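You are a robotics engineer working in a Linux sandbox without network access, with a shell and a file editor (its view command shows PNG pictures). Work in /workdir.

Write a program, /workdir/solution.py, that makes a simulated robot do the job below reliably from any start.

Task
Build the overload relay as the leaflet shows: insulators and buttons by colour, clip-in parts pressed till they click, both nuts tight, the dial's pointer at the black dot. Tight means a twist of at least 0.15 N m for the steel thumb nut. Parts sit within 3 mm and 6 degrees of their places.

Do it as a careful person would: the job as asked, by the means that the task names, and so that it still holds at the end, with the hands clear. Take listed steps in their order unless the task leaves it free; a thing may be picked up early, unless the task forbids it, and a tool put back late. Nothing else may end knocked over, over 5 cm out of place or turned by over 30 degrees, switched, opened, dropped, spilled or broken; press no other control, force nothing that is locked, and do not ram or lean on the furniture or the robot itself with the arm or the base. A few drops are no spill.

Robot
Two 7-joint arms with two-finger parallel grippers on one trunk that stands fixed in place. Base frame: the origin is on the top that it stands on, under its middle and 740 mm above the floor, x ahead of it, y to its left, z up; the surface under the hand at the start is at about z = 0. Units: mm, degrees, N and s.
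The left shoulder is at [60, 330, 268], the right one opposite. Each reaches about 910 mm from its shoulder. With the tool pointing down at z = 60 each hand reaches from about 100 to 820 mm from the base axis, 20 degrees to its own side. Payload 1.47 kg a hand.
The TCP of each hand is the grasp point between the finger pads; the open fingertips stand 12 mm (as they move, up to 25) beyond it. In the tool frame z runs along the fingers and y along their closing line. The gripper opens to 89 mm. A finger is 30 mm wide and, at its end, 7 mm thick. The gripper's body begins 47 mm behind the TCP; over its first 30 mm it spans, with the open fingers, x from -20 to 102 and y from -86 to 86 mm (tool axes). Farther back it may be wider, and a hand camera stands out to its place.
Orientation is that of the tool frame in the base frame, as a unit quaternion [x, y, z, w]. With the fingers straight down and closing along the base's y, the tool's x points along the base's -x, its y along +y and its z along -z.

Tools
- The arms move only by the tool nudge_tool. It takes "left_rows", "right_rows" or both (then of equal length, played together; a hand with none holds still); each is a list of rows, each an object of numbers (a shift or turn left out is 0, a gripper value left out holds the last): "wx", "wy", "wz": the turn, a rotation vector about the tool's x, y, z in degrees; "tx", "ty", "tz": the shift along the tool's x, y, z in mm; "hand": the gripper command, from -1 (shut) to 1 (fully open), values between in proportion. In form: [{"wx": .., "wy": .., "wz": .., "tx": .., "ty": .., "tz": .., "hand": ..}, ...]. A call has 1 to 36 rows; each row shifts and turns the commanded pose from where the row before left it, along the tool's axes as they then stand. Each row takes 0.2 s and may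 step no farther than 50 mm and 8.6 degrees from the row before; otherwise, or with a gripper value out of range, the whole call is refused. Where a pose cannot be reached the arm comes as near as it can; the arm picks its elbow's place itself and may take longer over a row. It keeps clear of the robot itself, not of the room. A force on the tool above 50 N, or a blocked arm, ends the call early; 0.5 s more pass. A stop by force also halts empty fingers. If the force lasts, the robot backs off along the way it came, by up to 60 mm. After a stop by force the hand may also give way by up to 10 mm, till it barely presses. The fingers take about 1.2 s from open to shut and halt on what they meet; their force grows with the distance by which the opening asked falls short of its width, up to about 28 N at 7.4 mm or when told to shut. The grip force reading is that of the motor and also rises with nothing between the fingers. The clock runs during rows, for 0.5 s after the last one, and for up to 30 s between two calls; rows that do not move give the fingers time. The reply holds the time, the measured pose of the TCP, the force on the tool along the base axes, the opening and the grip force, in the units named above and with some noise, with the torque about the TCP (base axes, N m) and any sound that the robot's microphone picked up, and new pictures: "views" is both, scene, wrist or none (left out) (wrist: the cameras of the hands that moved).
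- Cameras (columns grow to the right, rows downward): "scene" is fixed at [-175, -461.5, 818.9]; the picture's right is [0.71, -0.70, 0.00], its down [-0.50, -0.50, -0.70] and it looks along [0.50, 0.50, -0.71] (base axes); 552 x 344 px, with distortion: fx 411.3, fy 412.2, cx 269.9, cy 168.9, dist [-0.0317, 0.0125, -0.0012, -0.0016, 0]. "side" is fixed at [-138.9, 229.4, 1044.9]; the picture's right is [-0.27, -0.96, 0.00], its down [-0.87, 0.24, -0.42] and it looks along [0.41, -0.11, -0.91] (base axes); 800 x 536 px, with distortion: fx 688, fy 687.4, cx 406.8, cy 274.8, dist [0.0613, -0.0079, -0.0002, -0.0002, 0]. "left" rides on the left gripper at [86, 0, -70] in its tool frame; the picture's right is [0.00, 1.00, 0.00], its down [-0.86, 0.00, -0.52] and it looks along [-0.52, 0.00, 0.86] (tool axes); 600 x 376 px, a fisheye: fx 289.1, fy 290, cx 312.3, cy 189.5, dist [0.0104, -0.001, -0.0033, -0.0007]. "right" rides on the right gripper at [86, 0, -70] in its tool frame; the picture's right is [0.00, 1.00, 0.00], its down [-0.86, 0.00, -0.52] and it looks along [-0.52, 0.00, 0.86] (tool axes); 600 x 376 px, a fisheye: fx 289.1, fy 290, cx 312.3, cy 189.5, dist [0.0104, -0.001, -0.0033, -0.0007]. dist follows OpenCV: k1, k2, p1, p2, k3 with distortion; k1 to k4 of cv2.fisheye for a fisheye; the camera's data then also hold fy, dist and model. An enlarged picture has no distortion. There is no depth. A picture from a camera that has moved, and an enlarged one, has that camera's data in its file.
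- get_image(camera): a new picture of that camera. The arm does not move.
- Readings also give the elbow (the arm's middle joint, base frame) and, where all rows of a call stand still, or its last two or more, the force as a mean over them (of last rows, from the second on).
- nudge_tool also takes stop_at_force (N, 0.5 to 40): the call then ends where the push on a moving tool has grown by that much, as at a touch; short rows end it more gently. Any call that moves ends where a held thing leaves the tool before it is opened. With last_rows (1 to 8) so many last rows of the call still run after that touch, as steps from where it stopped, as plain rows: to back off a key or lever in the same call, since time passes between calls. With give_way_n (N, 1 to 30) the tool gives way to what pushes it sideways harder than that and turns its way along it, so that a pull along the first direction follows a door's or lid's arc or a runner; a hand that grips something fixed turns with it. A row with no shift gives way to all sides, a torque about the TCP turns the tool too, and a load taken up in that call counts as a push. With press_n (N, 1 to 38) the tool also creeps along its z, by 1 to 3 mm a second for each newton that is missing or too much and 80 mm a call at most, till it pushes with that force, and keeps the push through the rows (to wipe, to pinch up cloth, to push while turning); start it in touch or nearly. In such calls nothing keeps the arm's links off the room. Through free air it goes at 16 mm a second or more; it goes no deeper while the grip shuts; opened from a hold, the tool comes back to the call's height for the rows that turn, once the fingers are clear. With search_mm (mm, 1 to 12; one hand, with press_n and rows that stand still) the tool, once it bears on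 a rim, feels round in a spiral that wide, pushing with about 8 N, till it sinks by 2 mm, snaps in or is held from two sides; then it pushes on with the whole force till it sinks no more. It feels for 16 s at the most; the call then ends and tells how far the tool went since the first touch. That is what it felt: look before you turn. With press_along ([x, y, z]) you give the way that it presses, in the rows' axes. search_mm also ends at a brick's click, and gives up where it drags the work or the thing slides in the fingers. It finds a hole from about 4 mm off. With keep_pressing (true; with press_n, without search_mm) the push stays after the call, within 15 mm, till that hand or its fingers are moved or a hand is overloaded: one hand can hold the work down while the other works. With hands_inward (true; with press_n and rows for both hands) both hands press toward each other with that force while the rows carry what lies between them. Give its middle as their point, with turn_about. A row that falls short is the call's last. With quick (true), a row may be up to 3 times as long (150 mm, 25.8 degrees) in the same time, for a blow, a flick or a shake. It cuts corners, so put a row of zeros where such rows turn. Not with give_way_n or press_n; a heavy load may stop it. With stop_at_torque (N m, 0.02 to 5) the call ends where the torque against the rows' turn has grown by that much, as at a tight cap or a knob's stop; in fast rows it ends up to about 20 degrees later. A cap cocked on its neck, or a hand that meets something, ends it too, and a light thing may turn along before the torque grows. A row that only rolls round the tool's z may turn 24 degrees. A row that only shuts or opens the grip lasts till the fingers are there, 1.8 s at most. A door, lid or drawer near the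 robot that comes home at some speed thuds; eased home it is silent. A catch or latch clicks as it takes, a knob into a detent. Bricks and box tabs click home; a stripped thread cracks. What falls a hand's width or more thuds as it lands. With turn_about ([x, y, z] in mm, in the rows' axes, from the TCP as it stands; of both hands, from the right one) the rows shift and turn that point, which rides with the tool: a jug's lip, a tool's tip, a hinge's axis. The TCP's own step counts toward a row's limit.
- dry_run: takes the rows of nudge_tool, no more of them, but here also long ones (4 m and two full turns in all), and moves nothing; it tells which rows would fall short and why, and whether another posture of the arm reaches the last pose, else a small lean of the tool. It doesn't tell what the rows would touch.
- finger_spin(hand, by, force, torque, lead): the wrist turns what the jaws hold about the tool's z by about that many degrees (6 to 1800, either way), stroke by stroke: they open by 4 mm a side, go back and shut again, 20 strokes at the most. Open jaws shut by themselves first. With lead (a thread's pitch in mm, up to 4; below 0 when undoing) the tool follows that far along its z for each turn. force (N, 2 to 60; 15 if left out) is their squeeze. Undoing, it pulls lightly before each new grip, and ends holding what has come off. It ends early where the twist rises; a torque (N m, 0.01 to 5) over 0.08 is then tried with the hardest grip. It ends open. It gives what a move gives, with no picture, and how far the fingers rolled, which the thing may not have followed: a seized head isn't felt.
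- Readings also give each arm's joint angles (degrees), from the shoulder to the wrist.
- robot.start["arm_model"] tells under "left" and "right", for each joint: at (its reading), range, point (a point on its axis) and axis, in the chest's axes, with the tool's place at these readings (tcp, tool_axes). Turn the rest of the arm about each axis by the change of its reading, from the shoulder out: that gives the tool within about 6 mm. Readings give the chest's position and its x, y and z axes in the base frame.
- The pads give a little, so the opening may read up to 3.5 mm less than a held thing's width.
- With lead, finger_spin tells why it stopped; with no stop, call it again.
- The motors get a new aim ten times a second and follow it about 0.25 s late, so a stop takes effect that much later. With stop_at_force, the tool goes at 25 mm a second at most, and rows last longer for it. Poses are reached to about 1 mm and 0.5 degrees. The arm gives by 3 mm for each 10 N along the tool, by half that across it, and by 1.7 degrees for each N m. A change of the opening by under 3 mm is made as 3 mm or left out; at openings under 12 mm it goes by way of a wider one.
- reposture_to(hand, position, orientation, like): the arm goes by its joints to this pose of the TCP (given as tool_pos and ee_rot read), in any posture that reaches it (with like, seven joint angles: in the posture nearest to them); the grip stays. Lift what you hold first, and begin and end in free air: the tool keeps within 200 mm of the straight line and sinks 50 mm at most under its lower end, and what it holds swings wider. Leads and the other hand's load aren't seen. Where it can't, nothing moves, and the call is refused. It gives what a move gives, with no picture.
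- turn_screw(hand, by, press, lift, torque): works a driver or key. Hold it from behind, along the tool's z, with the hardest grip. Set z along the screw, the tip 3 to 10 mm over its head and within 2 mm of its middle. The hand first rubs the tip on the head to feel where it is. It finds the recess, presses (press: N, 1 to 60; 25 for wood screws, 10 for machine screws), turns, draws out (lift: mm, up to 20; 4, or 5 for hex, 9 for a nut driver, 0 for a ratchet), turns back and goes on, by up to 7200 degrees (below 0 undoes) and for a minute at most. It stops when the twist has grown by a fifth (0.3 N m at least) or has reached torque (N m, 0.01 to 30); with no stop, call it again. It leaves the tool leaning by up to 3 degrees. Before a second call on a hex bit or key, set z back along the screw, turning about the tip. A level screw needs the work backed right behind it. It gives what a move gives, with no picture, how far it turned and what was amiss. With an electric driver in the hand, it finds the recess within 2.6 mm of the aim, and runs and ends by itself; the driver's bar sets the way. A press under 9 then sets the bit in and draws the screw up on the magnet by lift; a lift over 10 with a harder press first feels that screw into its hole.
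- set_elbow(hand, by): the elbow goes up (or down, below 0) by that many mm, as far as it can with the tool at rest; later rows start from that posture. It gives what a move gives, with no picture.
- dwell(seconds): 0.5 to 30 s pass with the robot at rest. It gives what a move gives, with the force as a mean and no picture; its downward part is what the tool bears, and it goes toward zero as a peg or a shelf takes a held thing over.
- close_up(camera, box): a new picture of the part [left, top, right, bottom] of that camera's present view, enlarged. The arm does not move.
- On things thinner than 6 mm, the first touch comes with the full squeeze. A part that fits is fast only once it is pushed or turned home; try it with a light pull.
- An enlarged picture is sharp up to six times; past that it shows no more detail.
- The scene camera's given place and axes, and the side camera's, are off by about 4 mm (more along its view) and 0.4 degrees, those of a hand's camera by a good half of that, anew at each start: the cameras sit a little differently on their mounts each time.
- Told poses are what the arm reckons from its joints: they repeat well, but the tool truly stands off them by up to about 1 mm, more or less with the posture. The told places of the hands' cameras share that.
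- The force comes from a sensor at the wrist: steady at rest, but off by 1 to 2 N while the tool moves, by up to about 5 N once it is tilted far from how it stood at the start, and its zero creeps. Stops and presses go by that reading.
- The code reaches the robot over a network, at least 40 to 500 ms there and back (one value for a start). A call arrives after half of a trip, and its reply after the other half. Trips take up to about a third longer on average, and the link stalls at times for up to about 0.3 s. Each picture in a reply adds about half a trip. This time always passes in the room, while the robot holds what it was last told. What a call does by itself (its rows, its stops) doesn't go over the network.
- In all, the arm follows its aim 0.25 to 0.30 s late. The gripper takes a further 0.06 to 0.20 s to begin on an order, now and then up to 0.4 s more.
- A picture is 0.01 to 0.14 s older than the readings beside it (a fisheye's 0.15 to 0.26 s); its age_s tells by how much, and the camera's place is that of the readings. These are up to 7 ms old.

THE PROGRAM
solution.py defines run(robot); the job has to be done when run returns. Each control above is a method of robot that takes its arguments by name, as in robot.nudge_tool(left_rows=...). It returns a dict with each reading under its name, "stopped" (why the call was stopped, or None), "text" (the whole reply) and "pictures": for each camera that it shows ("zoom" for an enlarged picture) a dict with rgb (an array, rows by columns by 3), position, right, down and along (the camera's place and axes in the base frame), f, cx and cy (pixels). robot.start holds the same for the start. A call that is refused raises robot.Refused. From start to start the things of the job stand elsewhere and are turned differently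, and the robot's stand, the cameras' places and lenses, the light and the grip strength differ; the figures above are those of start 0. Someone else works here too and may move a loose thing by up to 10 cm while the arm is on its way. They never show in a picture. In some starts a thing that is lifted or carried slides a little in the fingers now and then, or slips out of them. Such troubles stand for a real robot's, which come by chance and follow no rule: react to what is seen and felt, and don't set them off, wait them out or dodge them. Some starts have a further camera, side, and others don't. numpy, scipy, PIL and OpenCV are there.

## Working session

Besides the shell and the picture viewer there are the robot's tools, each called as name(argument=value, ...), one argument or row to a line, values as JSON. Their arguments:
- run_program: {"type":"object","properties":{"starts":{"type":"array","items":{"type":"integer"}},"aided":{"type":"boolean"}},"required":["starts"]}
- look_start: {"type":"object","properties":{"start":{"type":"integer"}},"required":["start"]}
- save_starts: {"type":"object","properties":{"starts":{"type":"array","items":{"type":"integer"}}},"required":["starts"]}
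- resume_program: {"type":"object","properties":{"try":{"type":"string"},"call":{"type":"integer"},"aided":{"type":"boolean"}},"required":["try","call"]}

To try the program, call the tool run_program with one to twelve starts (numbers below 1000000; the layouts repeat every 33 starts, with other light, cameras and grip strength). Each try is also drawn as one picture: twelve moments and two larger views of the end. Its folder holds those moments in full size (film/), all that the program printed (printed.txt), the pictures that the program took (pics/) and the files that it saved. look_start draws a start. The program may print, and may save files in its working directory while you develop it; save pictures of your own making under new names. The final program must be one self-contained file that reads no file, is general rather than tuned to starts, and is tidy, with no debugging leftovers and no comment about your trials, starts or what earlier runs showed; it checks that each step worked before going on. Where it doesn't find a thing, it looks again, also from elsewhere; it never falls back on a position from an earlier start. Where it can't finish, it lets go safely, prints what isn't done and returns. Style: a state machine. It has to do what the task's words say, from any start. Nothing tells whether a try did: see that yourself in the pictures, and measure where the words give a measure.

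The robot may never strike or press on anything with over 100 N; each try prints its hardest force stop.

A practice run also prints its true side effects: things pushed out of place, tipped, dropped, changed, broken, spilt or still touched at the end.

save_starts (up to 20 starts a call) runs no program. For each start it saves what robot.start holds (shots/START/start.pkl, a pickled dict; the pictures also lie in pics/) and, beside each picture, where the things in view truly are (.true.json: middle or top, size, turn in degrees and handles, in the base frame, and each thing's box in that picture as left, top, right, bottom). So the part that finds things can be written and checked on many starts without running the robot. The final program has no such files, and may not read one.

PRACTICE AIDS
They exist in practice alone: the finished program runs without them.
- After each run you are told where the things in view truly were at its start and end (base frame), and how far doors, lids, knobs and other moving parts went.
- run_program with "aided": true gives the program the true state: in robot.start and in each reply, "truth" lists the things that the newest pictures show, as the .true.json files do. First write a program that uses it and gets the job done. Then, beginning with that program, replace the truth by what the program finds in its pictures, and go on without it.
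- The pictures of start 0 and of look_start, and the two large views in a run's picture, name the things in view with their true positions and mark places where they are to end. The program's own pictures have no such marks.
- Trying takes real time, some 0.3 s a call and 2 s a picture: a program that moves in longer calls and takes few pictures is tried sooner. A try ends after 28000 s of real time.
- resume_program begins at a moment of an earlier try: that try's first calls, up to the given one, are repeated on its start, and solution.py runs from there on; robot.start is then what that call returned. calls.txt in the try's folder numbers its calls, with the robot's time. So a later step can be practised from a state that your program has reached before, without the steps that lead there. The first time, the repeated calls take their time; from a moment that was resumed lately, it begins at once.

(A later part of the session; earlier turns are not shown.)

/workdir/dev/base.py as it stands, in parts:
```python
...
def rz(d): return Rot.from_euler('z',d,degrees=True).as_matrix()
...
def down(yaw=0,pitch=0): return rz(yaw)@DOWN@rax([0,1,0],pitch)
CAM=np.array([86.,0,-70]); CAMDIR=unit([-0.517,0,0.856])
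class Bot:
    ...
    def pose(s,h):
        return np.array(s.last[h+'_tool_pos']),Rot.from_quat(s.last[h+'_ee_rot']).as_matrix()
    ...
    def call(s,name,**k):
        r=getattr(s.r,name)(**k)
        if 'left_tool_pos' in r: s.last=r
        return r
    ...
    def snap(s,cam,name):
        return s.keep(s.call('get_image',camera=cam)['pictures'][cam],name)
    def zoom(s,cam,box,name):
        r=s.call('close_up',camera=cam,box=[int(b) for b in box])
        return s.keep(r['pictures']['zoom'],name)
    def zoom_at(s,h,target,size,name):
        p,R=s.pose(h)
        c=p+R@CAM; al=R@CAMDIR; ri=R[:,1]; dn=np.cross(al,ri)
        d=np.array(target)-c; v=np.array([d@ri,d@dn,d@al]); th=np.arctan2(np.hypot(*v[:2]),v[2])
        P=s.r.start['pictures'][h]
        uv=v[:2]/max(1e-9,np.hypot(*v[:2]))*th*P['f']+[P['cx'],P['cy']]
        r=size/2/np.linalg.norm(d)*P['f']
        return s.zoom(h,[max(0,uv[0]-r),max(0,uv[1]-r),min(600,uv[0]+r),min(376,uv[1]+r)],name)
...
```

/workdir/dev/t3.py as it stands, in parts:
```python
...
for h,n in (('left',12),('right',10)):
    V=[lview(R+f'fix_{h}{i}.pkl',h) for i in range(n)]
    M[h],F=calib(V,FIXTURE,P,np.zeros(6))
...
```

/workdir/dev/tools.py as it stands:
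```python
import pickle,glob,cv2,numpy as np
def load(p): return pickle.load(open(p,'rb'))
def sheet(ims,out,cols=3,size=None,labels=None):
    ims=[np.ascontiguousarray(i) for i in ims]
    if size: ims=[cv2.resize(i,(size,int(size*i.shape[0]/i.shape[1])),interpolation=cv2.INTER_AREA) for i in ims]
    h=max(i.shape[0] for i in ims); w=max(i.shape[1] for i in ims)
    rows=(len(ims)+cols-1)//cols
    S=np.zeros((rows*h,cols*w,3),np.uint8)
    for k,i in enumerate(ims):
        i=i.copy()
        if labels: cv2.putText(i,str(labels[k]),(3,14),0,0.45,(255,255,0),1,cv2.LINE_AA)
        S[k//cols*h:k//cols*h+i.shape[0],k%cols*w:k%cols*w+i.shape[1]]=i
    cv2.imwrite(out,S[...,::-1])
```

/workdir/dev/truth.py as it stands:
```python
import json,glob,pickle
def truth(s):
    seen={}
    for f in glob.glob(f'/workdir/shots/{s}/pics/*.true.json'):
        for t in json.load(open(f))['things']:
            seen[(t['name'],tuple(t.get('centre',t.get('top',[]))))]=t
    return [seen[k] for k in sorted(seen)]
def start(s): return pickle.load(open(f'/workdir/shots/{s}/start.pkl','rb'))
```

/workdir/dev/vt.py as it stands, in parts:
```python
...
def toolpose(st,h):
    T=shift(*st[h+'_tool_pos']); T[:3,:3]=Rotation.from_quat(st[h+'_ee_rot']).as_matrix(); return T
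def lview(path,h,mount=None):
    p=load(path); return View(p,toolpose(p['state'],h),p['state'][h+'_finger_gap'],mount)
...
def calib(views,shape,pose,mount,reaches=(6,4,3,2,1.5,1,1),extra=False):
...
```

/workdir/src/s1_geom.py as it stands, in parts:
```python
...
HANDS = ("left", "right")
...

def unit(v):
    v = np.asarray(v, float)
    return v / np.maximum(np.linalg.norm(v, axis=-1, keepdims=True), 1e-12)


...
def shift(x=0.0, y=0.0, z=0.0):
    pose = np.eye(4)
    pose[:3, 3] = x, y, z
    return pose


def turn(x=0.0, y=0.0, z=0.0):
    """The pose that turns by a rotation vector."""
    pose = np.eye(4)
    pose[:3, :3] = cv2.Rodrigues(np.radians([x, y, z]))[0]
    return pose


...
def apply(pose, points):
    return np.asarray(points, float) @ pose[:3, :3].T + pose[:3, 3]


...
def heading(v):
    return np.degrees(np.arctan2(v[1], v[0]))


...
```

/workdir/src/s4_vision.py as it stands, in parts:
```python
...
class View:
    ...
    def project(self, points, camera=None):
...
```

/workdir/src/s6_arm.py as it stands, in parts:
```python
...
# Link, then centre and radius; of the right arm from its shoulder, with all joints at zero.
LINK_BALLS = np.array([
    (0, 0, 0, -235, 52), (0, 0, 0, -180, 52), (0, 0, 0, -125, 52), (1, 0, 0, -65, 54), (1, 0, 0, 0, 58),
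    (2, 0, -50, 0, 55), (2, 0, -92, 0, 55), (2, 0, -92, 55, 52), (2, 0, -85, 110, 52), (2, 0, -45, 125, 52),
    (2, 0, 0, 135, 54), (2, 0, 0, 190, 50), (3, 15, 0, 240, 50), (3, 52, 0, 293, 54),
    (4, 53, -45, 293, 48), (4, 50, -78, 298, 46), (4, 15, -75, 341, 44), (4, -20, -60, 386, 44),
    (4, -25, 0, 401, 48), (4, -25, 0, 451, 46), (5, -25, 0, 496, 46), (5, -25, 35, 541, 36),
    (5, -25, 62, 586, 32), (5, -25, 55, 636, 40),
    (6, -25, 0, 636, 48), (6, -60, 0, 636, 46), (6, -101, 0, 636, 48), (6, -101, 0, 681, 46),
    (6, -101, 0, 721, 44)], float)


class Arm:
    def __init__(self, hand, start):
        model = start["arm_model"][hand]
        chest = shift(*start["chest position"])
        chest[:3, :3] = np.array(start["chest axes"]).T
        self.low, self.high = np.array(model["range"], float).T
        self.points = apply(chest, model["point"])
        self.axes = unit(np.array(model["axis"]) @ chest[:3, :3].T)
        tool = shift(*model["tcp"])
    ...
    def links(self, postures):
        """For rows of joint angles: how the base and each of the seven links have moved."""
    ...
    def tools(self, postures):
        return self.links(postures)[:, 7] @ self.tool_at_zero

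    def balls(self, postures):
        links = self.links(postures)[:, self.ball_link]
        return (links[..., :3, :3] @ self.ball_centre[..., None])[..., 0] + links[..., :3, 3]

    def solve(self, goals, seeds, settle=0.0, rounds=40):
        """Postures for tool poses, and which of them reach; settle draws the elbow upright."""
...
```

View /tmp/a.png

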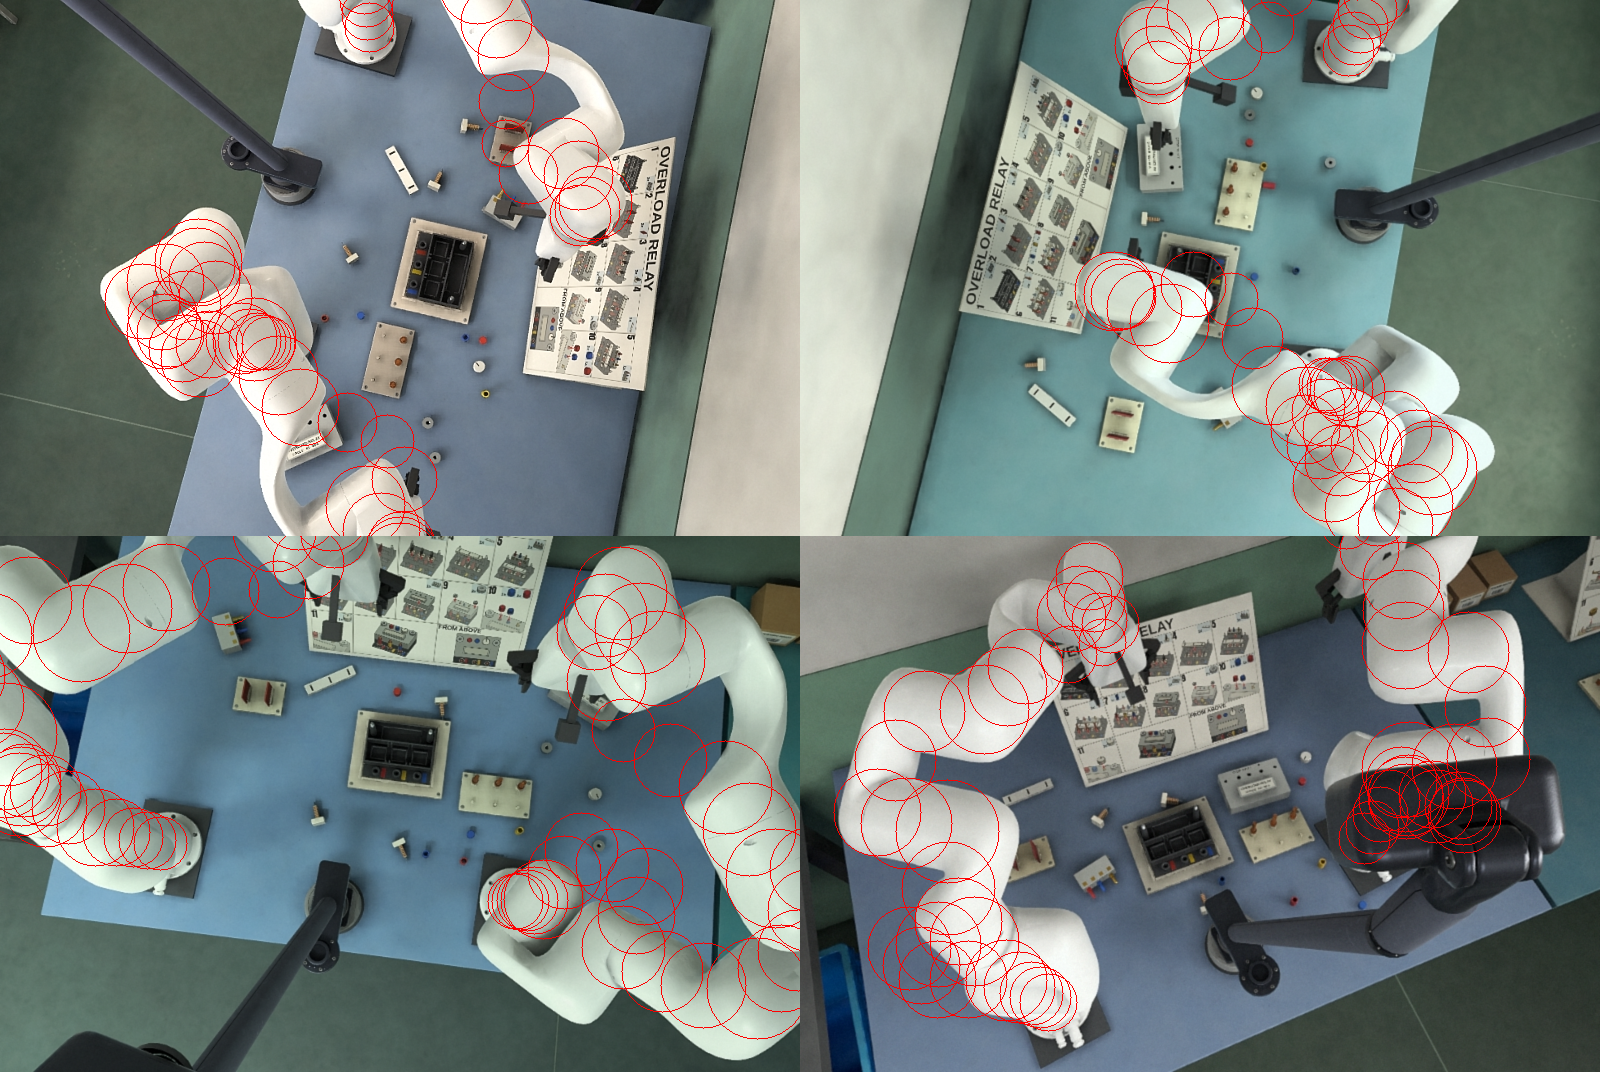

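```bash
cd /workdir/dev; cat > t5.py <<'E'
from vt import *
from truth import *
from scipy import ndimage as ndi
def proj(P,X):
    v=(X-P['position'])@np.array([P['right'],P['down'],P['along']]).T
    f=v[...,:2]/np.maximum(v[...,2:],1); r2=np.minimum((f**2).sum(-1,keepdims=True),2); d=P['dist']
    return f*(1+d[0]*r2+d[1]*r2*r2)*[P['f'],P['fy']]+[P['cx'],P['cy']],v[...,2]
S=[start(s) for s in range(40)]
def grid(lo,hi,d): return np.stack(np.meshgrid(*[np.arange(a,b,d) for a,b in zip(lo,hi)],indexing='ij'),-1).astype(float)
def samp(P,im,X):
    px,z=proj(P,X); H,W=im.shape[:2]
    ok=(px[...,0]>0)&(px[...,0]<W-1)&(px[...,1]>0)&(px[...,1]<H-1)&(z>50)
    i=np.clip(px.astype(int),0,[W-1,H-1]); return im[i[...,1],i[...,0]],ok
data=[]
for st in S:
    arms={h:Arm(h,st) for h in HANDS}
    for c in ('side','scene'):
        P=st['pictures'][c]; im=cv2.GaussianBlur(P['rgb'].astype(np.float32),(0,0),.8)+3
        B=np.concatenate([arms[h].balls(np.array([st[h+'_joint angles']]))[0][[1,2,3,4,11,12,13,19,24,25,26,27]] for h in HANDS])
        v,ok=samp(P,im,B); w=np.median(v[ok],0); r=np.log(im/w)
        data.append((st,arms,P,((r.max(2)-r.min(2))<0.13)&(r.mean(2)>-0.9),r.mean(2)<-0.75))
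def cover(occ,G,d,n,minr=22):
    D=ndi.distance_transform_edt(np.pad(occ,1))[1:-1,1:-1,1:-1]*d; pts=G[occ]; r=D[occ]; left=np.ones(len(pts),bool); out=[]
    c=np.flatnonzero(r>minr); c=c[np.argsort(-r[c])][:4000]
    inside=np.array([np.linalg.norm(pts-pts[i],axis=1)<r[i]+5 for i in c])
    for k in range(n):
        g=inside[:,left].sum(1); i=np.argmax(g); out.append((*pts[c[i]].astype(int).tolist(),int(r[c[i]]),int(g[i]))); left&=~inside[i]
    return out
for link,lo,hi,n in [(0,(-120,-90,-255),(90,90,-100),3),(1,(-90,-90,-130),(90,90,90),3),(2,(-90,-90,-90),(90,190,230),7),(3,(-90,-90,180),(130,90,370),3),(4,(-100,-180,220),(130,90,490),7),(5,(-100,-170,450),(60,90,700),7),(6,(-170,-90,560),(50,90,740),5)]:
    G=grid(lo,hi,6); a=0;b=0
    for st,arms,P,m,_ in data:
        for h in HANDS:
            A=arms[h]; L=A.links(np.array([st[h+'_joint angles']]))[0,link]
            v,ok=samp(P,m,apply(L,A.shoulder+G*(1,-1 if h=='left' else 1,1))); a=a+(v&ok); b=b+ok
    print(link,cover(a>0.93*b,G,6,n,14))
G=grid((-260,-120,10),(120,120,900),8);a=0;b=0
for st,arms,P,_,m in data:
    v,ok=samp(P,m,G); a=a+(v&ok); b=b+ok
occ=(a>0.8*b)&(b>8)
for k in range(0,G.shape[2],3):
    p=G[:,:,k][occ[:,:,k]]
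    if len(p): print(p[0,2],p.min(0)[:2],p.max(0)[:2],end=' | ')
E
python3 t5.py
```

```text
0 [(0, 0, -213, 45, 2432), (0, 0, -141, 42, 1742), (-12, 24, -225, 36, 323)]
1 [(0, 0, -16, 48, 2888), (0, 0, -88, 45, 2048), (6, 42, 8, 42, 1166)]
2 [(0, 18, -6, 48, 2866), (0, 30, 108, 48, 2842), (6, 0, 192, 38, 1500), (0, 66, 108, 46, 1206), (6, 72, -6, 38, 1016), (0, -6, -6, 48, 843), (-18, 6, -66, 30, 557)]
3 [(54, -30, 294, 40, 1771), (6, 6, 216, 36, 1339), (48, 24, 294, 38, 1237)]
4 [(-28, -6, 382, 44, 2224), (50, -24, 292, 42, 1896), (-28, -60, 376, 42, 1383), (-22, 0, 448, 38, 1312), (56, 24, 286, 38, 1060), (56, -66, 298, 37, 906), (-70, 0, 352, 30, 533)]
5 [(-28, 10, 648, 46, 2493), (-22, -2, 480, 34, 1187), (-28, -50, 636, 34, 926), (2, -20, 672, 30, 423), (-64, 16, 636, 32, 398), (-52, 10, 474, 28, 338), (-76, 22, 678, 24, 270)]
6 [(-50, 6, 644, 48, 2871), (-98, 0, 698, 40, 1514), (-26, -48, 638, 35, 915), (-98, 0, 632, 39, 868), (-32, 12, 620, 42, 676)]
10.0 [-28. -48.] [60. 16.] | 34.0 [-36. -24.] [44. 24.] | 58.0 [-36. -40.] [52. 32.] | 82.0 [-28. -32.] [60. 24.] | 106.0 [-12. -16.] [68. 24.] | 130.0 [-12.  -8.] [ 4. 16.] | 154.0 [-12.  -8.] [-4.  8.] | 178.0 [-20.  -8.] [-12.   8.] | 298.0 [-44.   0.] [-44.   8.] | 322.0 [-60.  -8.] [-52.   0.] | 346.0 [-68.   0.] [-60.   8.] | 370.0 [-60.  -8.] [-60.   8.] | 394.0 [-68.  -8.] [-68.   8.] | 418.0 [-84. -16.] [-68.   8.] | 442.0 [-92. -16.] [-76.  16.] | 466.0 [-180.  -56.] [-84. 112.] | 490.0 [-180. -120.] [-84. 112.] | 514.0 [-180. -120.] [-92. 112.] | 538.0 [-172. -112.] [-100.  112.] | 562.0 [-164. -120.] [-108.  112.] | 586.0 [-156. -120.] [-108.  112.] | 610.0 [-172. -120.] [-108.  112.] | 634.0 [-172.  -96.] [-100.  112.] | 658.0 [-164. -112.] [-92. 104.] | 682.0 [-164. -112.] [-92.  96.] | 706.0 [-156. -120.]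 [-92.  96.] | 730.0 [-140. -120.] [-92. 104.] | 754.0 [-140. -112.] [-84. 104.] | 778.0 [-124. -104.] [-92.  56.] | 802.0 [-124. -112.] [-84. 112.] | 826.0 [-116. -112.] [-92.  48.] | 850.0 [-108.  -96.] [-92.  40.] | 874.0 [-108.  -32.] [-100.   24.] | 898.0 [-108.  -48.] [-100.    0.] | 
```

```bash
cd /workdir/dev; python3 - <<'E'
import re
p='../src/s6_arm.py'; s=open(p).read()
a=s.index('LINK_BALLS = '); b=s.index('class Arm')
s=s[:a]+'''LINK_BALLS = np.array([
    (0, 0, 0, -215, 50), (0, 0, 0, -150, 48), (1, 0, 0, -88, 50), (1, 0, 0, -10, 54),
    (2, 0, 70, -5, 48), (2, 0, 85, 50, 38), (2, 0, 68, 108, 50), (2, 0, 5, 112, 52), (2, 3, 0, 185, 45),
    (3, 20, 0, 245, 44), (3, 52, 20, 293, 44),
    (4, 52, -25, 293, 46), (4, 55, -66, 297, 43), (4, 15, -80, 337, 36), (4, -27, -60, 377, 46),
    (4, -27, -5, 382, 48), (4, -24, 0, 440, 44),
    (5, -24, 0, 480, 42), (5, -25, -35, 530, 34), (5, -25, -72, 580, 30), (5, -25, -58, 636, 44),
    (6, -25, 5, 638, 50), (6, -62, 0, 636, 48), (6, -100, 0, 632, 46), (6, -100, 0, 690, 44)], float)


'''+s[b:]
open(p,'w').write(s)
E
cat > e3.py <<'E'
def run(robot):
    b=Bot(robot); arms={h:Arm(h,robot.start) for h in HANDS}
    rng=np.random.default_rng(0)
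    def go(h,p,R):
        T=shift(*p); T[:3,:3]=R; A=arms[h]
        seeds=rng.uniform(A.low,A.high,(40,7)); seeds[:,2]=0; seeds[:,0]=heading(np.array(p)-A.shoulder)*A.axes[0,2]
        q,ok=A.solve(T,seeds,0.3); q=q[ok]
        if not len(q): print('noik',h,p); return False
        q=q[np.argmin(np.abs(q[:,2])+0.3*np.abs(q[:,4]))]; t0=b.last['time_s']; q0=np.array(b.last[h+'_joint angles'])
        try: r=b.call('reposture_to',hand=h,position=[float(v) for v in p],orientation=Rot.from_matrix(R).as_quat().tolist(),like=q.tolist())
        except robot.Refused as e: print('REF',h,np.round(p),q0,q.round(),e); return False
        pp,RR=b.pose(h)
        print(h,'dq',np.abs(q-q0).max().round(),'dt',round(r['time_s']-t0,1),'err',(pp-p).round(1),round(np.degrees(Rot.from_matrix(RR.T@R).magnitude()),2),'qerr',(r[h+'_joint angles']-q).round(),'fk',(A.tools(np.array([r[h+'_joint angles']]))[0,:3,3]-pp).round(1),r['stopped'],[l for l in r['text'].split('\n') if not l.startswith(('left','right','chest','time'))])
        return True
    def shoot(h,name,T,size,views):
        for i,(yaw,pitch,d) in enumerate(views):
            R=down(yaw,pitch)
            if go(h,np.array(T)-R@(CAM+CAMDIR*d),R):
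                b.call('dwell',seconds=0.5)
                z=b.zoom_at(h,T,size,f'{name}_{h}{i}')
    P=robot.start['pictures']['side']
    def bp(u,v,z):
        d=P['along']+P['right']*(u-P['cx'])/P['f']+P['down']*(v-P['cy'])/P['f']; return P['position']+d*(z-P['position'][2])/d[2]
    F=np.array([277,-269,15])-rz(-88)@[195,-38,0]
    go('right',[350,-500,350],down(90))
    go('left',[350,100,350],down(90)); b.snap('left','wide0'); b.zoom('left',[100,0,500,376],'wide1'); b.zoom('left',[0,0,600,376],'wide2')
    shoot('left','fix',F,200,[(20,25,230),(90,0,230),(130,-20,260),(180,30,230),(250,0,240)])
    shoot('left','leaf',F+[290,-10,80],500,[(20,0,420),(60,0,420),(90,30,400)])
    shoot('left','block',[501,297,5],100,[(28,-10,220),(70,-10,220),(118,-10,220),(118,30,220),(208,-10,220),(298,-10,220)])
    shoot('left','btn',bp(376,153,0),30,[(30,-10,200),(90,30,200),(90,-10,220)])
    go('left',[300,250,400],down(90))
    shoot('right','fix',F,200,[(-20,25,230),(-90,0,230),(-130,-20,260),(180,30,230),(110,0,240)])
    shoot('right','dial',bp(594,219,0),40,[(180,30,190),(180,-15,190),(100,-10,200),(260,-10,200)])
    go('right',[350,-300,300],down(180))
    for j,x in enumerate([[1,0,0],[0,0,-1]]):
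        z=np.array([0,1.,0]); x=np.array(x,float); R=np.array([x,np.cross(z,x),z]).T
        go('right',[330,50,190],R)
        for k,g in enumerate([1,0,-0.5,-0.8,-1]):
            r=b.call('nudge_tool',right_rows=[{'hand':g}]); print(g,r['right_finger_gap'],r['right_finger_force'],r['time_s'])
            if k==0: shoot('left',f'gripall{j}',[330,0,190],260,[(180,31,300)])
            b.zoom_at('left',[330,40,190],130,f'grip{j}_{k}')
            if j==0: b.snap('right',f'own{k}'); b.zoom('right',[150,180,470,376],f'ownz{k}')
E
cat ../src/s1_geom.py ../src/s6_arm.py base.py e3.py | sed 's/^def unit(v):$/def unit(v):/' > ../solution.py; python3 - <<'E'
s=open('/workdir/solution.py').read()
s=s.replace("def unit(v):\n    v=np.asarray(v,float); return v/np.linalg.norm(v)\n","")
open('/workdir/solution.py','w').write(s)
E
```

```text
(no output)
```

run_program(
  starts=[1],
  aided=true,
)

```text
start 1: the program ran to its end; ended at 122 s after 117 calls; force stops 7, the hardest at 85 N; side effects: none; picture: runs/006_start1/film.png
truly, at the start (base frame, mm): red insulator middle [120.0, -226.0, 5.0], turned 72.0 degrees; yellow insulator middle [194.0, -323.0, 5.0], turned -121.0 degrees; blue insulator middle [121.0, -154.0, 5.0], turned -161.0 degrees; red phase barrier middle [379.0, 242.0, 18.0], turned -88.0 degrees; red phase barrier middle [380.0, 198.0, 18.0], turned -88.0 degrees; white trip bar middle [435.0, 89.0, -3.0], turned -56.0 degrees; grey relay cover middle [485.0, -419.0, 13.0], turned -115.0 degrees; bimetal heater middle [166.0, 66.0, 2.0], turned 113.0 degrees; copper pin middle [275.0, -225.0, 28.0], turned -88.0 degrees; bimetal heater middle [410.0, -140.0, 2.0], turned -77.0 degrees; copper pin middle [277.0,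 -269.0, 28.0], turned -88.0 degrees; bimetal heater middle [121.0, -109.0, 2.0], turned -56.0 degrees; copper pin middle [278.0, -313.0, 28.0], turned -88.0 degrees; grey contact block middle [501.0, 297.0, 5.0], turned 28.0 degrees; steel thumb nut middle [191.0, -475.0, 0.0], turned -131.0 degrees; steel thumb nut middle [365.0, -354.0, 0.0], turned -53.0 degrees
truly, at the end (base frame, mm): red insulator middle [120.0, -226.0, 5.0], turned 72.0 degrees; yellow insulator middle [194.0, -323.0, 5.0], turned -121.0 degrees; blue insulator middle [121.0, -154.0, 5.0], turned -161.0 degrees; red phase barrier middle [379.0, 242.0, 18.0], turned -88.0 degrees; red phase barrier middle [380.0, 198.0, 18.0], turned -88.0 degrees; white trip bar middle [404.0, 91.0, -3.0], turned -92.0 degrees; grey relay cover middle [486.0, -612.0, 13.0], turned -99.0 degrees; bimetal heater middle [166.0, 66.0, 2.0], turned 113.0 degrees; copper pin middle [275.0, -225.0, 28.0], turned -88.0 degrees; bimetal heater middle [365.0, -149.0, 12.0], turned -62.0 degrees; copper pin middle [277.0, -269.0, 28.0], turned -88.0 degrees; bimetal heater middle [121.0, -109.0, 2.0], turned -56.0 degrees; copper pin middle [278.0, -313.0, 28.0], turned -88.0 degrees; grey contact block middle [501.0, 304.0, 5.0], turned 19.0 degrees; steel thumb nut middle [191.0, -475.0, 0.0], turned -131.0 degrees; steel thumb nut middle [359.0, -503.0, 0.0], turned -110.0 degrees
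  1. -0. -1.  0.  1.] fk [-0.5 -0.8 -0.1] None ['stops so far: 7, the hardest at 85 N']
left dq 72.0 dt 2.4 err [-0.6  0.4  0.5] 0.11 qerr [ 1. -0. -0. -0. -0.  0.  0.] fk [ 0.1 -0.2  0.4] None ['stops so far: 7, the hardest at 85 N']
right dq 200.0 dt 4.7 err [-0.  -0.2 -0.3] 0.36 qerr [-8.  0.  8. -0.  0.  0. -1.] fk [-0.  -0.3 -0.1] None ['stops so far: 7, the hardest at 85 N']
right dq 100.0 dt 2.8 err [-0.1  0.1  0. ] 0.23 qerr [-1.  0.  1. -0.  0.  0.  0.] fk [-0.2 -0.1 -0.1] None ['stops so far: 7, the hardest at 85 N']
right dq 38.0 dt 1.6 err [ 0.  -0.   0.3] 0.2 qerr [-1.  0.  1. -0. -0.  0.  0.] fk [-0.1 -0.3 -0.1] None ['stops so far: 7, the hardest at 85 N']
right dq 99.0 dt 2.8 err [-0.  -0.5 -0.3] 0.21 qerr [-3. -0.  3.  0.  1. -1. -1.] fk [-0.3 -0.  -0.3] None ['stops so far: 7, the hardest at 85 N']
right dq 44.0 dt 1.8 err [ 0.4 -0.6  0.5] 0.47 qerr [ 0. -0. -1.  0.  0.  0.  0.] fk [-0.2 -0.2 -0.4] None ['stops so far: 7, the hardest at 85 N']
right dq 122.0 dt 3.3 err [-0.   0.   0.5] 0.29 qerr [ 2.  0. -2. -0. -1.  0.  0.] fk [-0.6 -0.1 -0.3] None ['stops so far: 7, the hardest at 85 N']
right dq 109.0 dt 3.3 err [ 0.1 -0.2  0.2] 0.31 qerr [ 4. -0. -5.  0. -1. -0.  0.] fk [-0.5  0.1 -0.2] None ['stops so far: 7, the hardest at 85 N']
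right dq 52.0 dt 1.9 err [-0.3  0.1  0.1] 0.33 qerr [ 3. -0. -4.  0. -1. -0.  1.] fk [-0.1  0.1  0.1] None ['stops so far: 7, the hardest at 85 N']
right dq 121.0 dt 3.2 err [ 0.1  0.  -0.1] 0.04 qerr [ 1.  0. -1. -0. -1.  0.  1.] fk [ 0.1 -0.1  0. ] None ['stops so far: 7, the hardest at 85 N']
right dq 89.0 dt 2.7 err [-0.2 -0.1  0.4] 0.26 qerr [-0.  0.  0. -0.  0.  0. -0.] fk [-0.5  0.4 -0.3] None ['stops so far: 7, the hardest at 85 N']
right dq 165.0 dt 3.2 err [-0.3  0.3 -0.2] 0.14 qerr [ 106. -138. -115.   18.   58.   73.  -95.] fk [-0.  -0.4  0.1] None ['stops so far: 7, the hardest at 85 N']
1 88.7 0.0 98.2
left dq 148.0 dt 3.7 err [-0.1 -0.3 -0. ] 0.12 qerr [-4.  0.  3.  0.  1. -1. -1.] fk [ 0.5 -0.  -0.2] None ['stops so far: 7, the hardest at 85 N']
0 44.8 0.1 104.9
-0.5 21.7 0.1 106.3
-0.8 9.7 0.1 107.8
-1 0.0 22.7 109.2
right dq 125.0 dt 3.5 err [0.2 0.3 0.6] 0.23 qerr [-1. -0.  1. -0. -0. -0.  0.] fk [ 0.1 -0.1 -0.1] None ['stops so far: 7, the hardest at 85 N']
1 88.7 0.0 114.7
left dq 3.0 dt 0.8 err [-0. -0. -0.] 0.12 qerr [-3.  0.  3.  0.  1. -1. -1.] fk [ 0.4 -0.3 -0.2] None ['stops so far: 7, the hardest at 85 N']
0 44.8 0.1 118.4
-0.5 22.0 0.0 119.9
-0.8 9.7 0.1 121.1
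-1 0.0 22.7 122.2
```

```bash
cd /workdir; head -22 runs/006_start1/printed.txt | cut -c1-330; ls runs/006_start1/*.pkl | xargs -n1 basename | tr '\n' ' '
```

```text
right dq 92.0 dt 2.6 err [-0.3  0.   0.6] 0.27 qerr [ 0. -0. -0.  0.  0. -0. -0.] fk [-0.2 -0.1 -0.2] None []
left dq 87.0 dt 2.6 err [-0.1 -0.2  0.3] 0.0 qerr [-1. -0.  1.  0.  0.  0. -0.] fk [-0.5 -0.1 -0.2] None []
left dq 76.0 dt 2.6 err [ 0.6  0.2 -0.3] 0.2 qerr [-3.  0.  3. -0. -1. -0.  1.] fk [-0.1 -0.2  0.3] None []
left dq 97.0 dt 2.8 err [0.3 0.4 0. ] 0.3 qerr [ 1. -0. -1. -0. -0. -0. -0.] fk [-0.6 -1.   0.7] None []
left dq 48.0 dt 1.8 err [ 0.  -0.4  0.1] 0.16 qerr [-0.  0.  0. -0.  0.  0.  0.] fk [-0.4 -0.7  0.2] None []
left dq 100.0 dt 2.8 err [-0.4  0.3 -0.1] 0.19 qerr [-2. -0.  2.  0. -0. -0.  0.] fk [ 0.4 -0.2  0.4] None []
left dq 44.0 dt 1.8 err [ 0.   0.3 -0.3] 0.12 qerr [ 5.  0. -5.  0.  0. -0. -0.] fk [ 0.  -0.5 -0. ] None []
noik left [ 474.94270979 -127.64420114  384.51550608]
noik left [ 532.60280667 -196.36082874  384.51550608]
left dq 190.0 dt 4.7 err [-0.2  0.2 -0.3] 0.2 qerr [-1.  0.  2. -0. -1. -0.  0.] fk [-0.4 -0.6  0.4] None []
left dq 87.0 dt 2.1 err [118.1 -92.7 139.6] 29.67 qerr [  8.   6.  -2. -28.  15.  11.  19.] fk [-0.  -0.1  0. ] stopped (left hand): the force on the tool passed its limit at 76 N (the readings are from after the stop); the commanded pose is now the measured one ['stops so far: 1, the hardest at 76 N', 'stopped (left hand): the 
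left dq 28.0 dt 1.4 err [ 84.9 -61.1 139.5] 23.2 qerr [  4.  -5.  -2. -13.  13.  -2. -20.] fk [ 0.2 -0.1  0.8] stopped (left hand): the force on the tool passed its limit at 62 N (the readings are from after the stop); the commanded pose is now the measured one ['stops so far: 2, the hardest at 76 N', 'stopped (left hand): the f
left dq 61.0 dt 1.5 err [ 48.3 -62.2 138.6] 46.21 qerr [  5. -15.  -1.   1.   5. -12. -40.] fk [ 0.1 -0.7  0.7] stopped (left hand): the force on the tool passed its limit at 76 N (the readings are from after the stop); the commanded pose is now the measured one ['stops so far: 3, the hardest at 76 N', 'stopped (left hand): the 
left dq 52.0 dt 1.4 err [  77.4 -100.5  128.5] 36.73 qerr [ 24.  -4.  -5. -16. -34.  -1.  16.] fk [-0.3 -0.4 -0.2] stopped (left hand): the force on the tool passed its limit at 67 N (the readings are from after the stop); the commanded pose is now the measured one ['stops so far: 4, the hardest at 76 N', 'stopped (left hand): t
left dq 117.0 dt 2.2 err [ 27.5 -41.7  96.8] 59.5 qerr [ 13. -11.  -9.   1.   1.  -4. -53.] fk [-0.  -0.4 -0.3] stopped (left hand): the force on the tool passed its limit at 85 N (the readings are from after the stop); the commanded pose is now the measured one ['stops so far: 5, the hardest at 85 N', 'stopped (left hand): the 
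left dq 129.0 dt 1.9 err [ 69.4 -42.9  71.2] 106.14 qerr [ 17.   5. -11. -19.  -7.  13. -93.] fk [ 0.4 -0.5  0.3] stopped (left hand): the force on the tool passed its limit at 57 N (the readings are from after the stop); the commanded pose is now the measured one ['stops so far: 6, the hardest at 85 N', 'stopped (left hand): th
left dq 97.0 dt 1.8 err [141.9 236.9  80.9] 111.45 qerr [-33. -12.  -2.   3.  16.   3.  65.] fk [-0.4 -0.4 -0.2] stopped (left hand): the force on the tool passed its limit at 79 N (the readings are from after the stop); the commanded pose is now the measured one ['stops so far: 7, the hardest at 85 N', 'stopped (left hand): the
left dq 78.0 dt 2.4 err [-0.4 -0.1 -0.9] 0.2 qerr [-2.  0.  2.  0.  0. -0.  0.] fk [-0.9 -0.6 -0.1] None ['stops so far: 7, the hardest at 85 N']
left dq 65.0 dt 2.1 err [ 0.1 -0.2 -0.2] 0.26 qerr [-1.  0.  1. -0. -1.  0.  1.] fk [-0.5 -0.8 -0.1] None ['stops so far: 7, the hardest at 85 N']
left dq 72.0 dt 2.4 err [-0.6  0.4  0.5] 0.11 qerr [ 1. -0. -0. -0. -0.  0.  0.] fk [ 0.1 -0.2  0.4] None ['stops so far: 7, the hardest at 85 N']
right dq 200.0 dt 4.7 err [-0.  -0.2 -0.3] 0.36 qerr [-8.  0.  8. -0.  0.  0. -1.] fk [-0.  -0.3 -0.1] None ['stops so far: 7, the hardest at 85 N']
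right dq 100.0 dt 2.8 err [-0.1  0.1  0. ] 0.23 qerr [-1.  0.  1. -0.  0.  0.  0.] fk [-0.2 -0.1 -0.1] None ['stops so far: 7, the hardest at 85 N']
block_left0.pkl block_left1.pkl block_left2.pkl block_left3.pkl block_left4.pkl block_left5.pkl btn_left0.pkl btn_left1.pkl btn_left2.pkl dial_right0.pkl dial_right1.pkl dial_right2.pkl dial_right3.pkl fix_left0.pkl fix_left1.pkl fix_left2.pkl fix_left3.pkl fix_left4.pkl fix_right0.pkl fix_right1.pkl fix_right2.pkl fix_right3.pkl fix_right4.pkl grip0_0.pkl grip0_1.pkl grip0_2.pkl grip0_3.pkl grip0_4.pkl grip1_0.pkl grip1_1.pkl grip1_2.pkl grip1_3.pkl grip1_4.pkl gripall0_left0.pkl gripall1_left0.pkl leaf_left2.pkl own0.pkl own1.pkl own2.pkl own3.pkl own4.pkl ownz0.pkl ownz1.pkl ownz2.pkl ownz3.pkl ownz4.pkl wide0.pkl wide1.pkl wide2.pkl 
```

View /workdir/runs/006_start1/film.png

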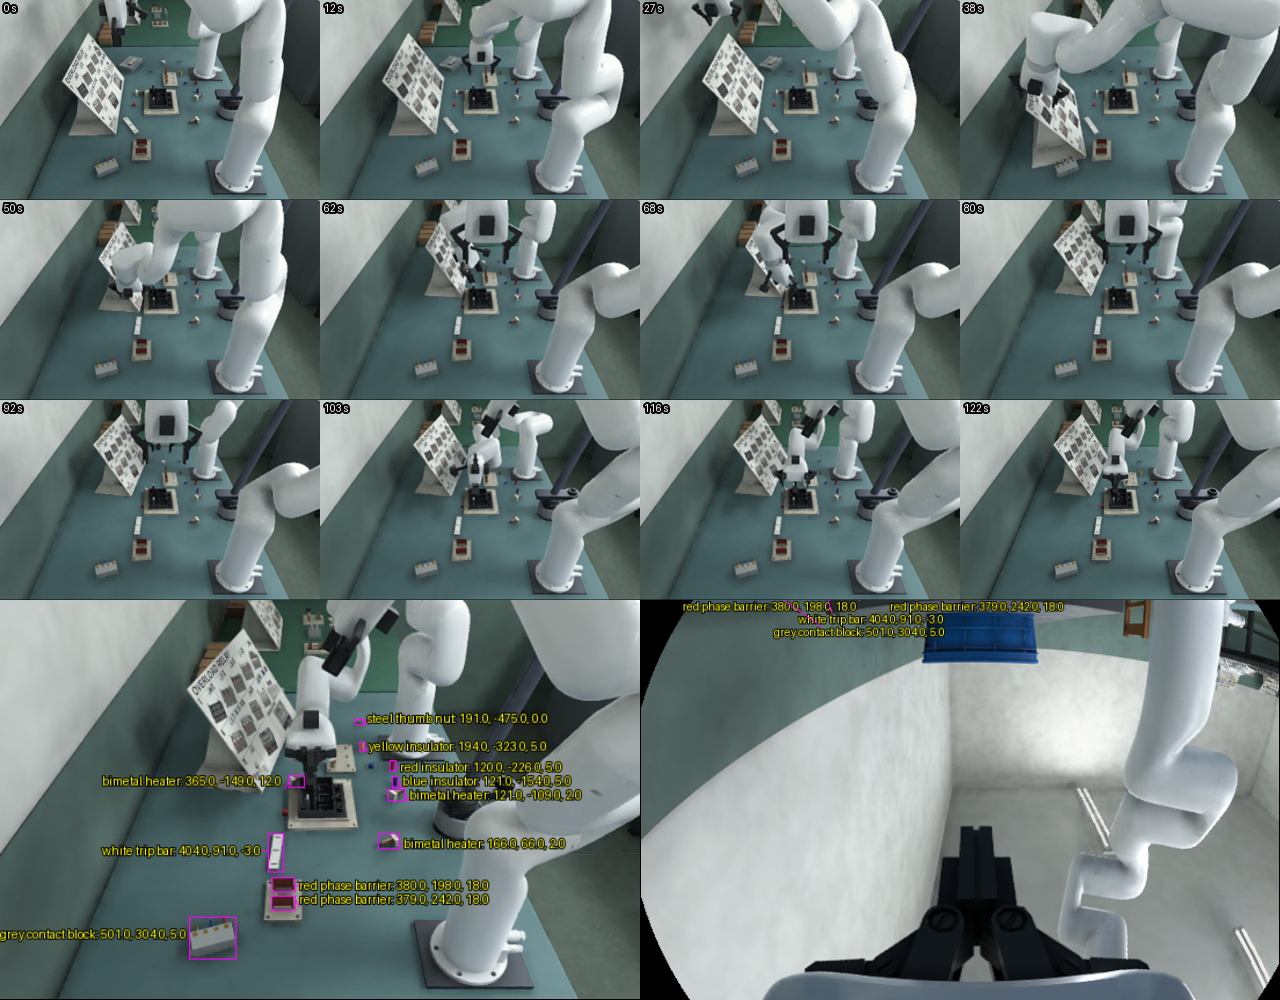

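```bash
cd /workdir/dev
cat > t6.py <<'E'
from vt import *
from truth import *
R='../runs/006_start1/'
P=shift(277,-269,-7)@turn(z=-88)@shift(-195,38)
M={}
for h in HANDS:
    V=[lview(R+f'fix_{h}{i}.pkl',h) for i in range(5)]
    M[h],F=calib(V,FIXTURE,P,np.zeros(6))
pickle.dump((M,F),open('cal1.pkl','wb'))
def ortho(name,a,ra,rz,k,off):
    v=lview(R+name+'.pkl','left',M['left']); T=toolpose(load(R+name+'.pkl')['state'],'right')
    A,Zz=np.meshgrid(np.arange(*ra,1/k),np.arange(*rz,1/k)); G=np.zeros((*A.shape,3)); G[...,a]=A; G[...,2]=Zz; G[...,1-a]=off
    im=cv2.remap(v.rgb,v.project(apply(T,G)).astype(np.float32),None,cv2.INTER_CUBIC); im=(255*(im/255.)**.55).astype(np.uint8)
    st=10 if k>3 else 20
    for x in range(ra[0],ra[1],st): cv2.line(im,(int((x-ra[0])*k),0),(int((x-ra[0])*k),2000),(255,0,0),1); cv2.putText(im,str(x),(int((x-ra[0])*k),10),0,.35,(255,255,0))
    for z in range(rz[0],rz[1],st): cv2.line(im,(0,int((z-rz[0])*k)),(2000,int((z-rz[0])*k)),(255,0,0),1); cv2.putText(im,str(z),(0,int((z-rz[0])*k)),0,.35,(255,255,0))
    return im
ims=[ortho('gripall0_left0',0,(-80,120),(-160,40),2.4,0),ortho('gripall1_left0',1,(-100,100),(-160,40),2.4,0),ortho('grip0_4',0,(-50,50),(-70,30),4.8,7)]
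ims+=[ortho(f'grip1_{k}',1,(-20,80),(-70,30),4.8,-8) for k in (0,1,2,3,4)]
sheet(ims,'/tmp/a.png',4)
sheet([load(R+n+'.pkl')['rgb'] for n in ['dial_right0','dial_right1','dial_right2','ownz2','wide0','wide1','wide2','leaf_left2']],'/tmp/b.png',4,450)
for n in ['wide1','wide2','ownz2']: p=load(R+n+'.pkl'); print(p['rgb'].shape,p['f'],p['cx'],p['cy'])
E
python3 t6.py
```

```text
calib [-0.76 -1.02  1.29  0.03  0.2  -0.01 -0.32  0.03 -0.19  0.01 -0.1   0.13] med 0.29
calib [ 0.06  0.01 -8.17 -0.05 -0.05  0.76  0.02 -1.07  1.33  0.1  -0.36 -0.46] med 0.36
(600, 600, 3) 296.2 328.0 303.2
(600, 600, 3) 139.9 299.8 299.8
(600, 600, 3) 409.1 305.4 132.3
```

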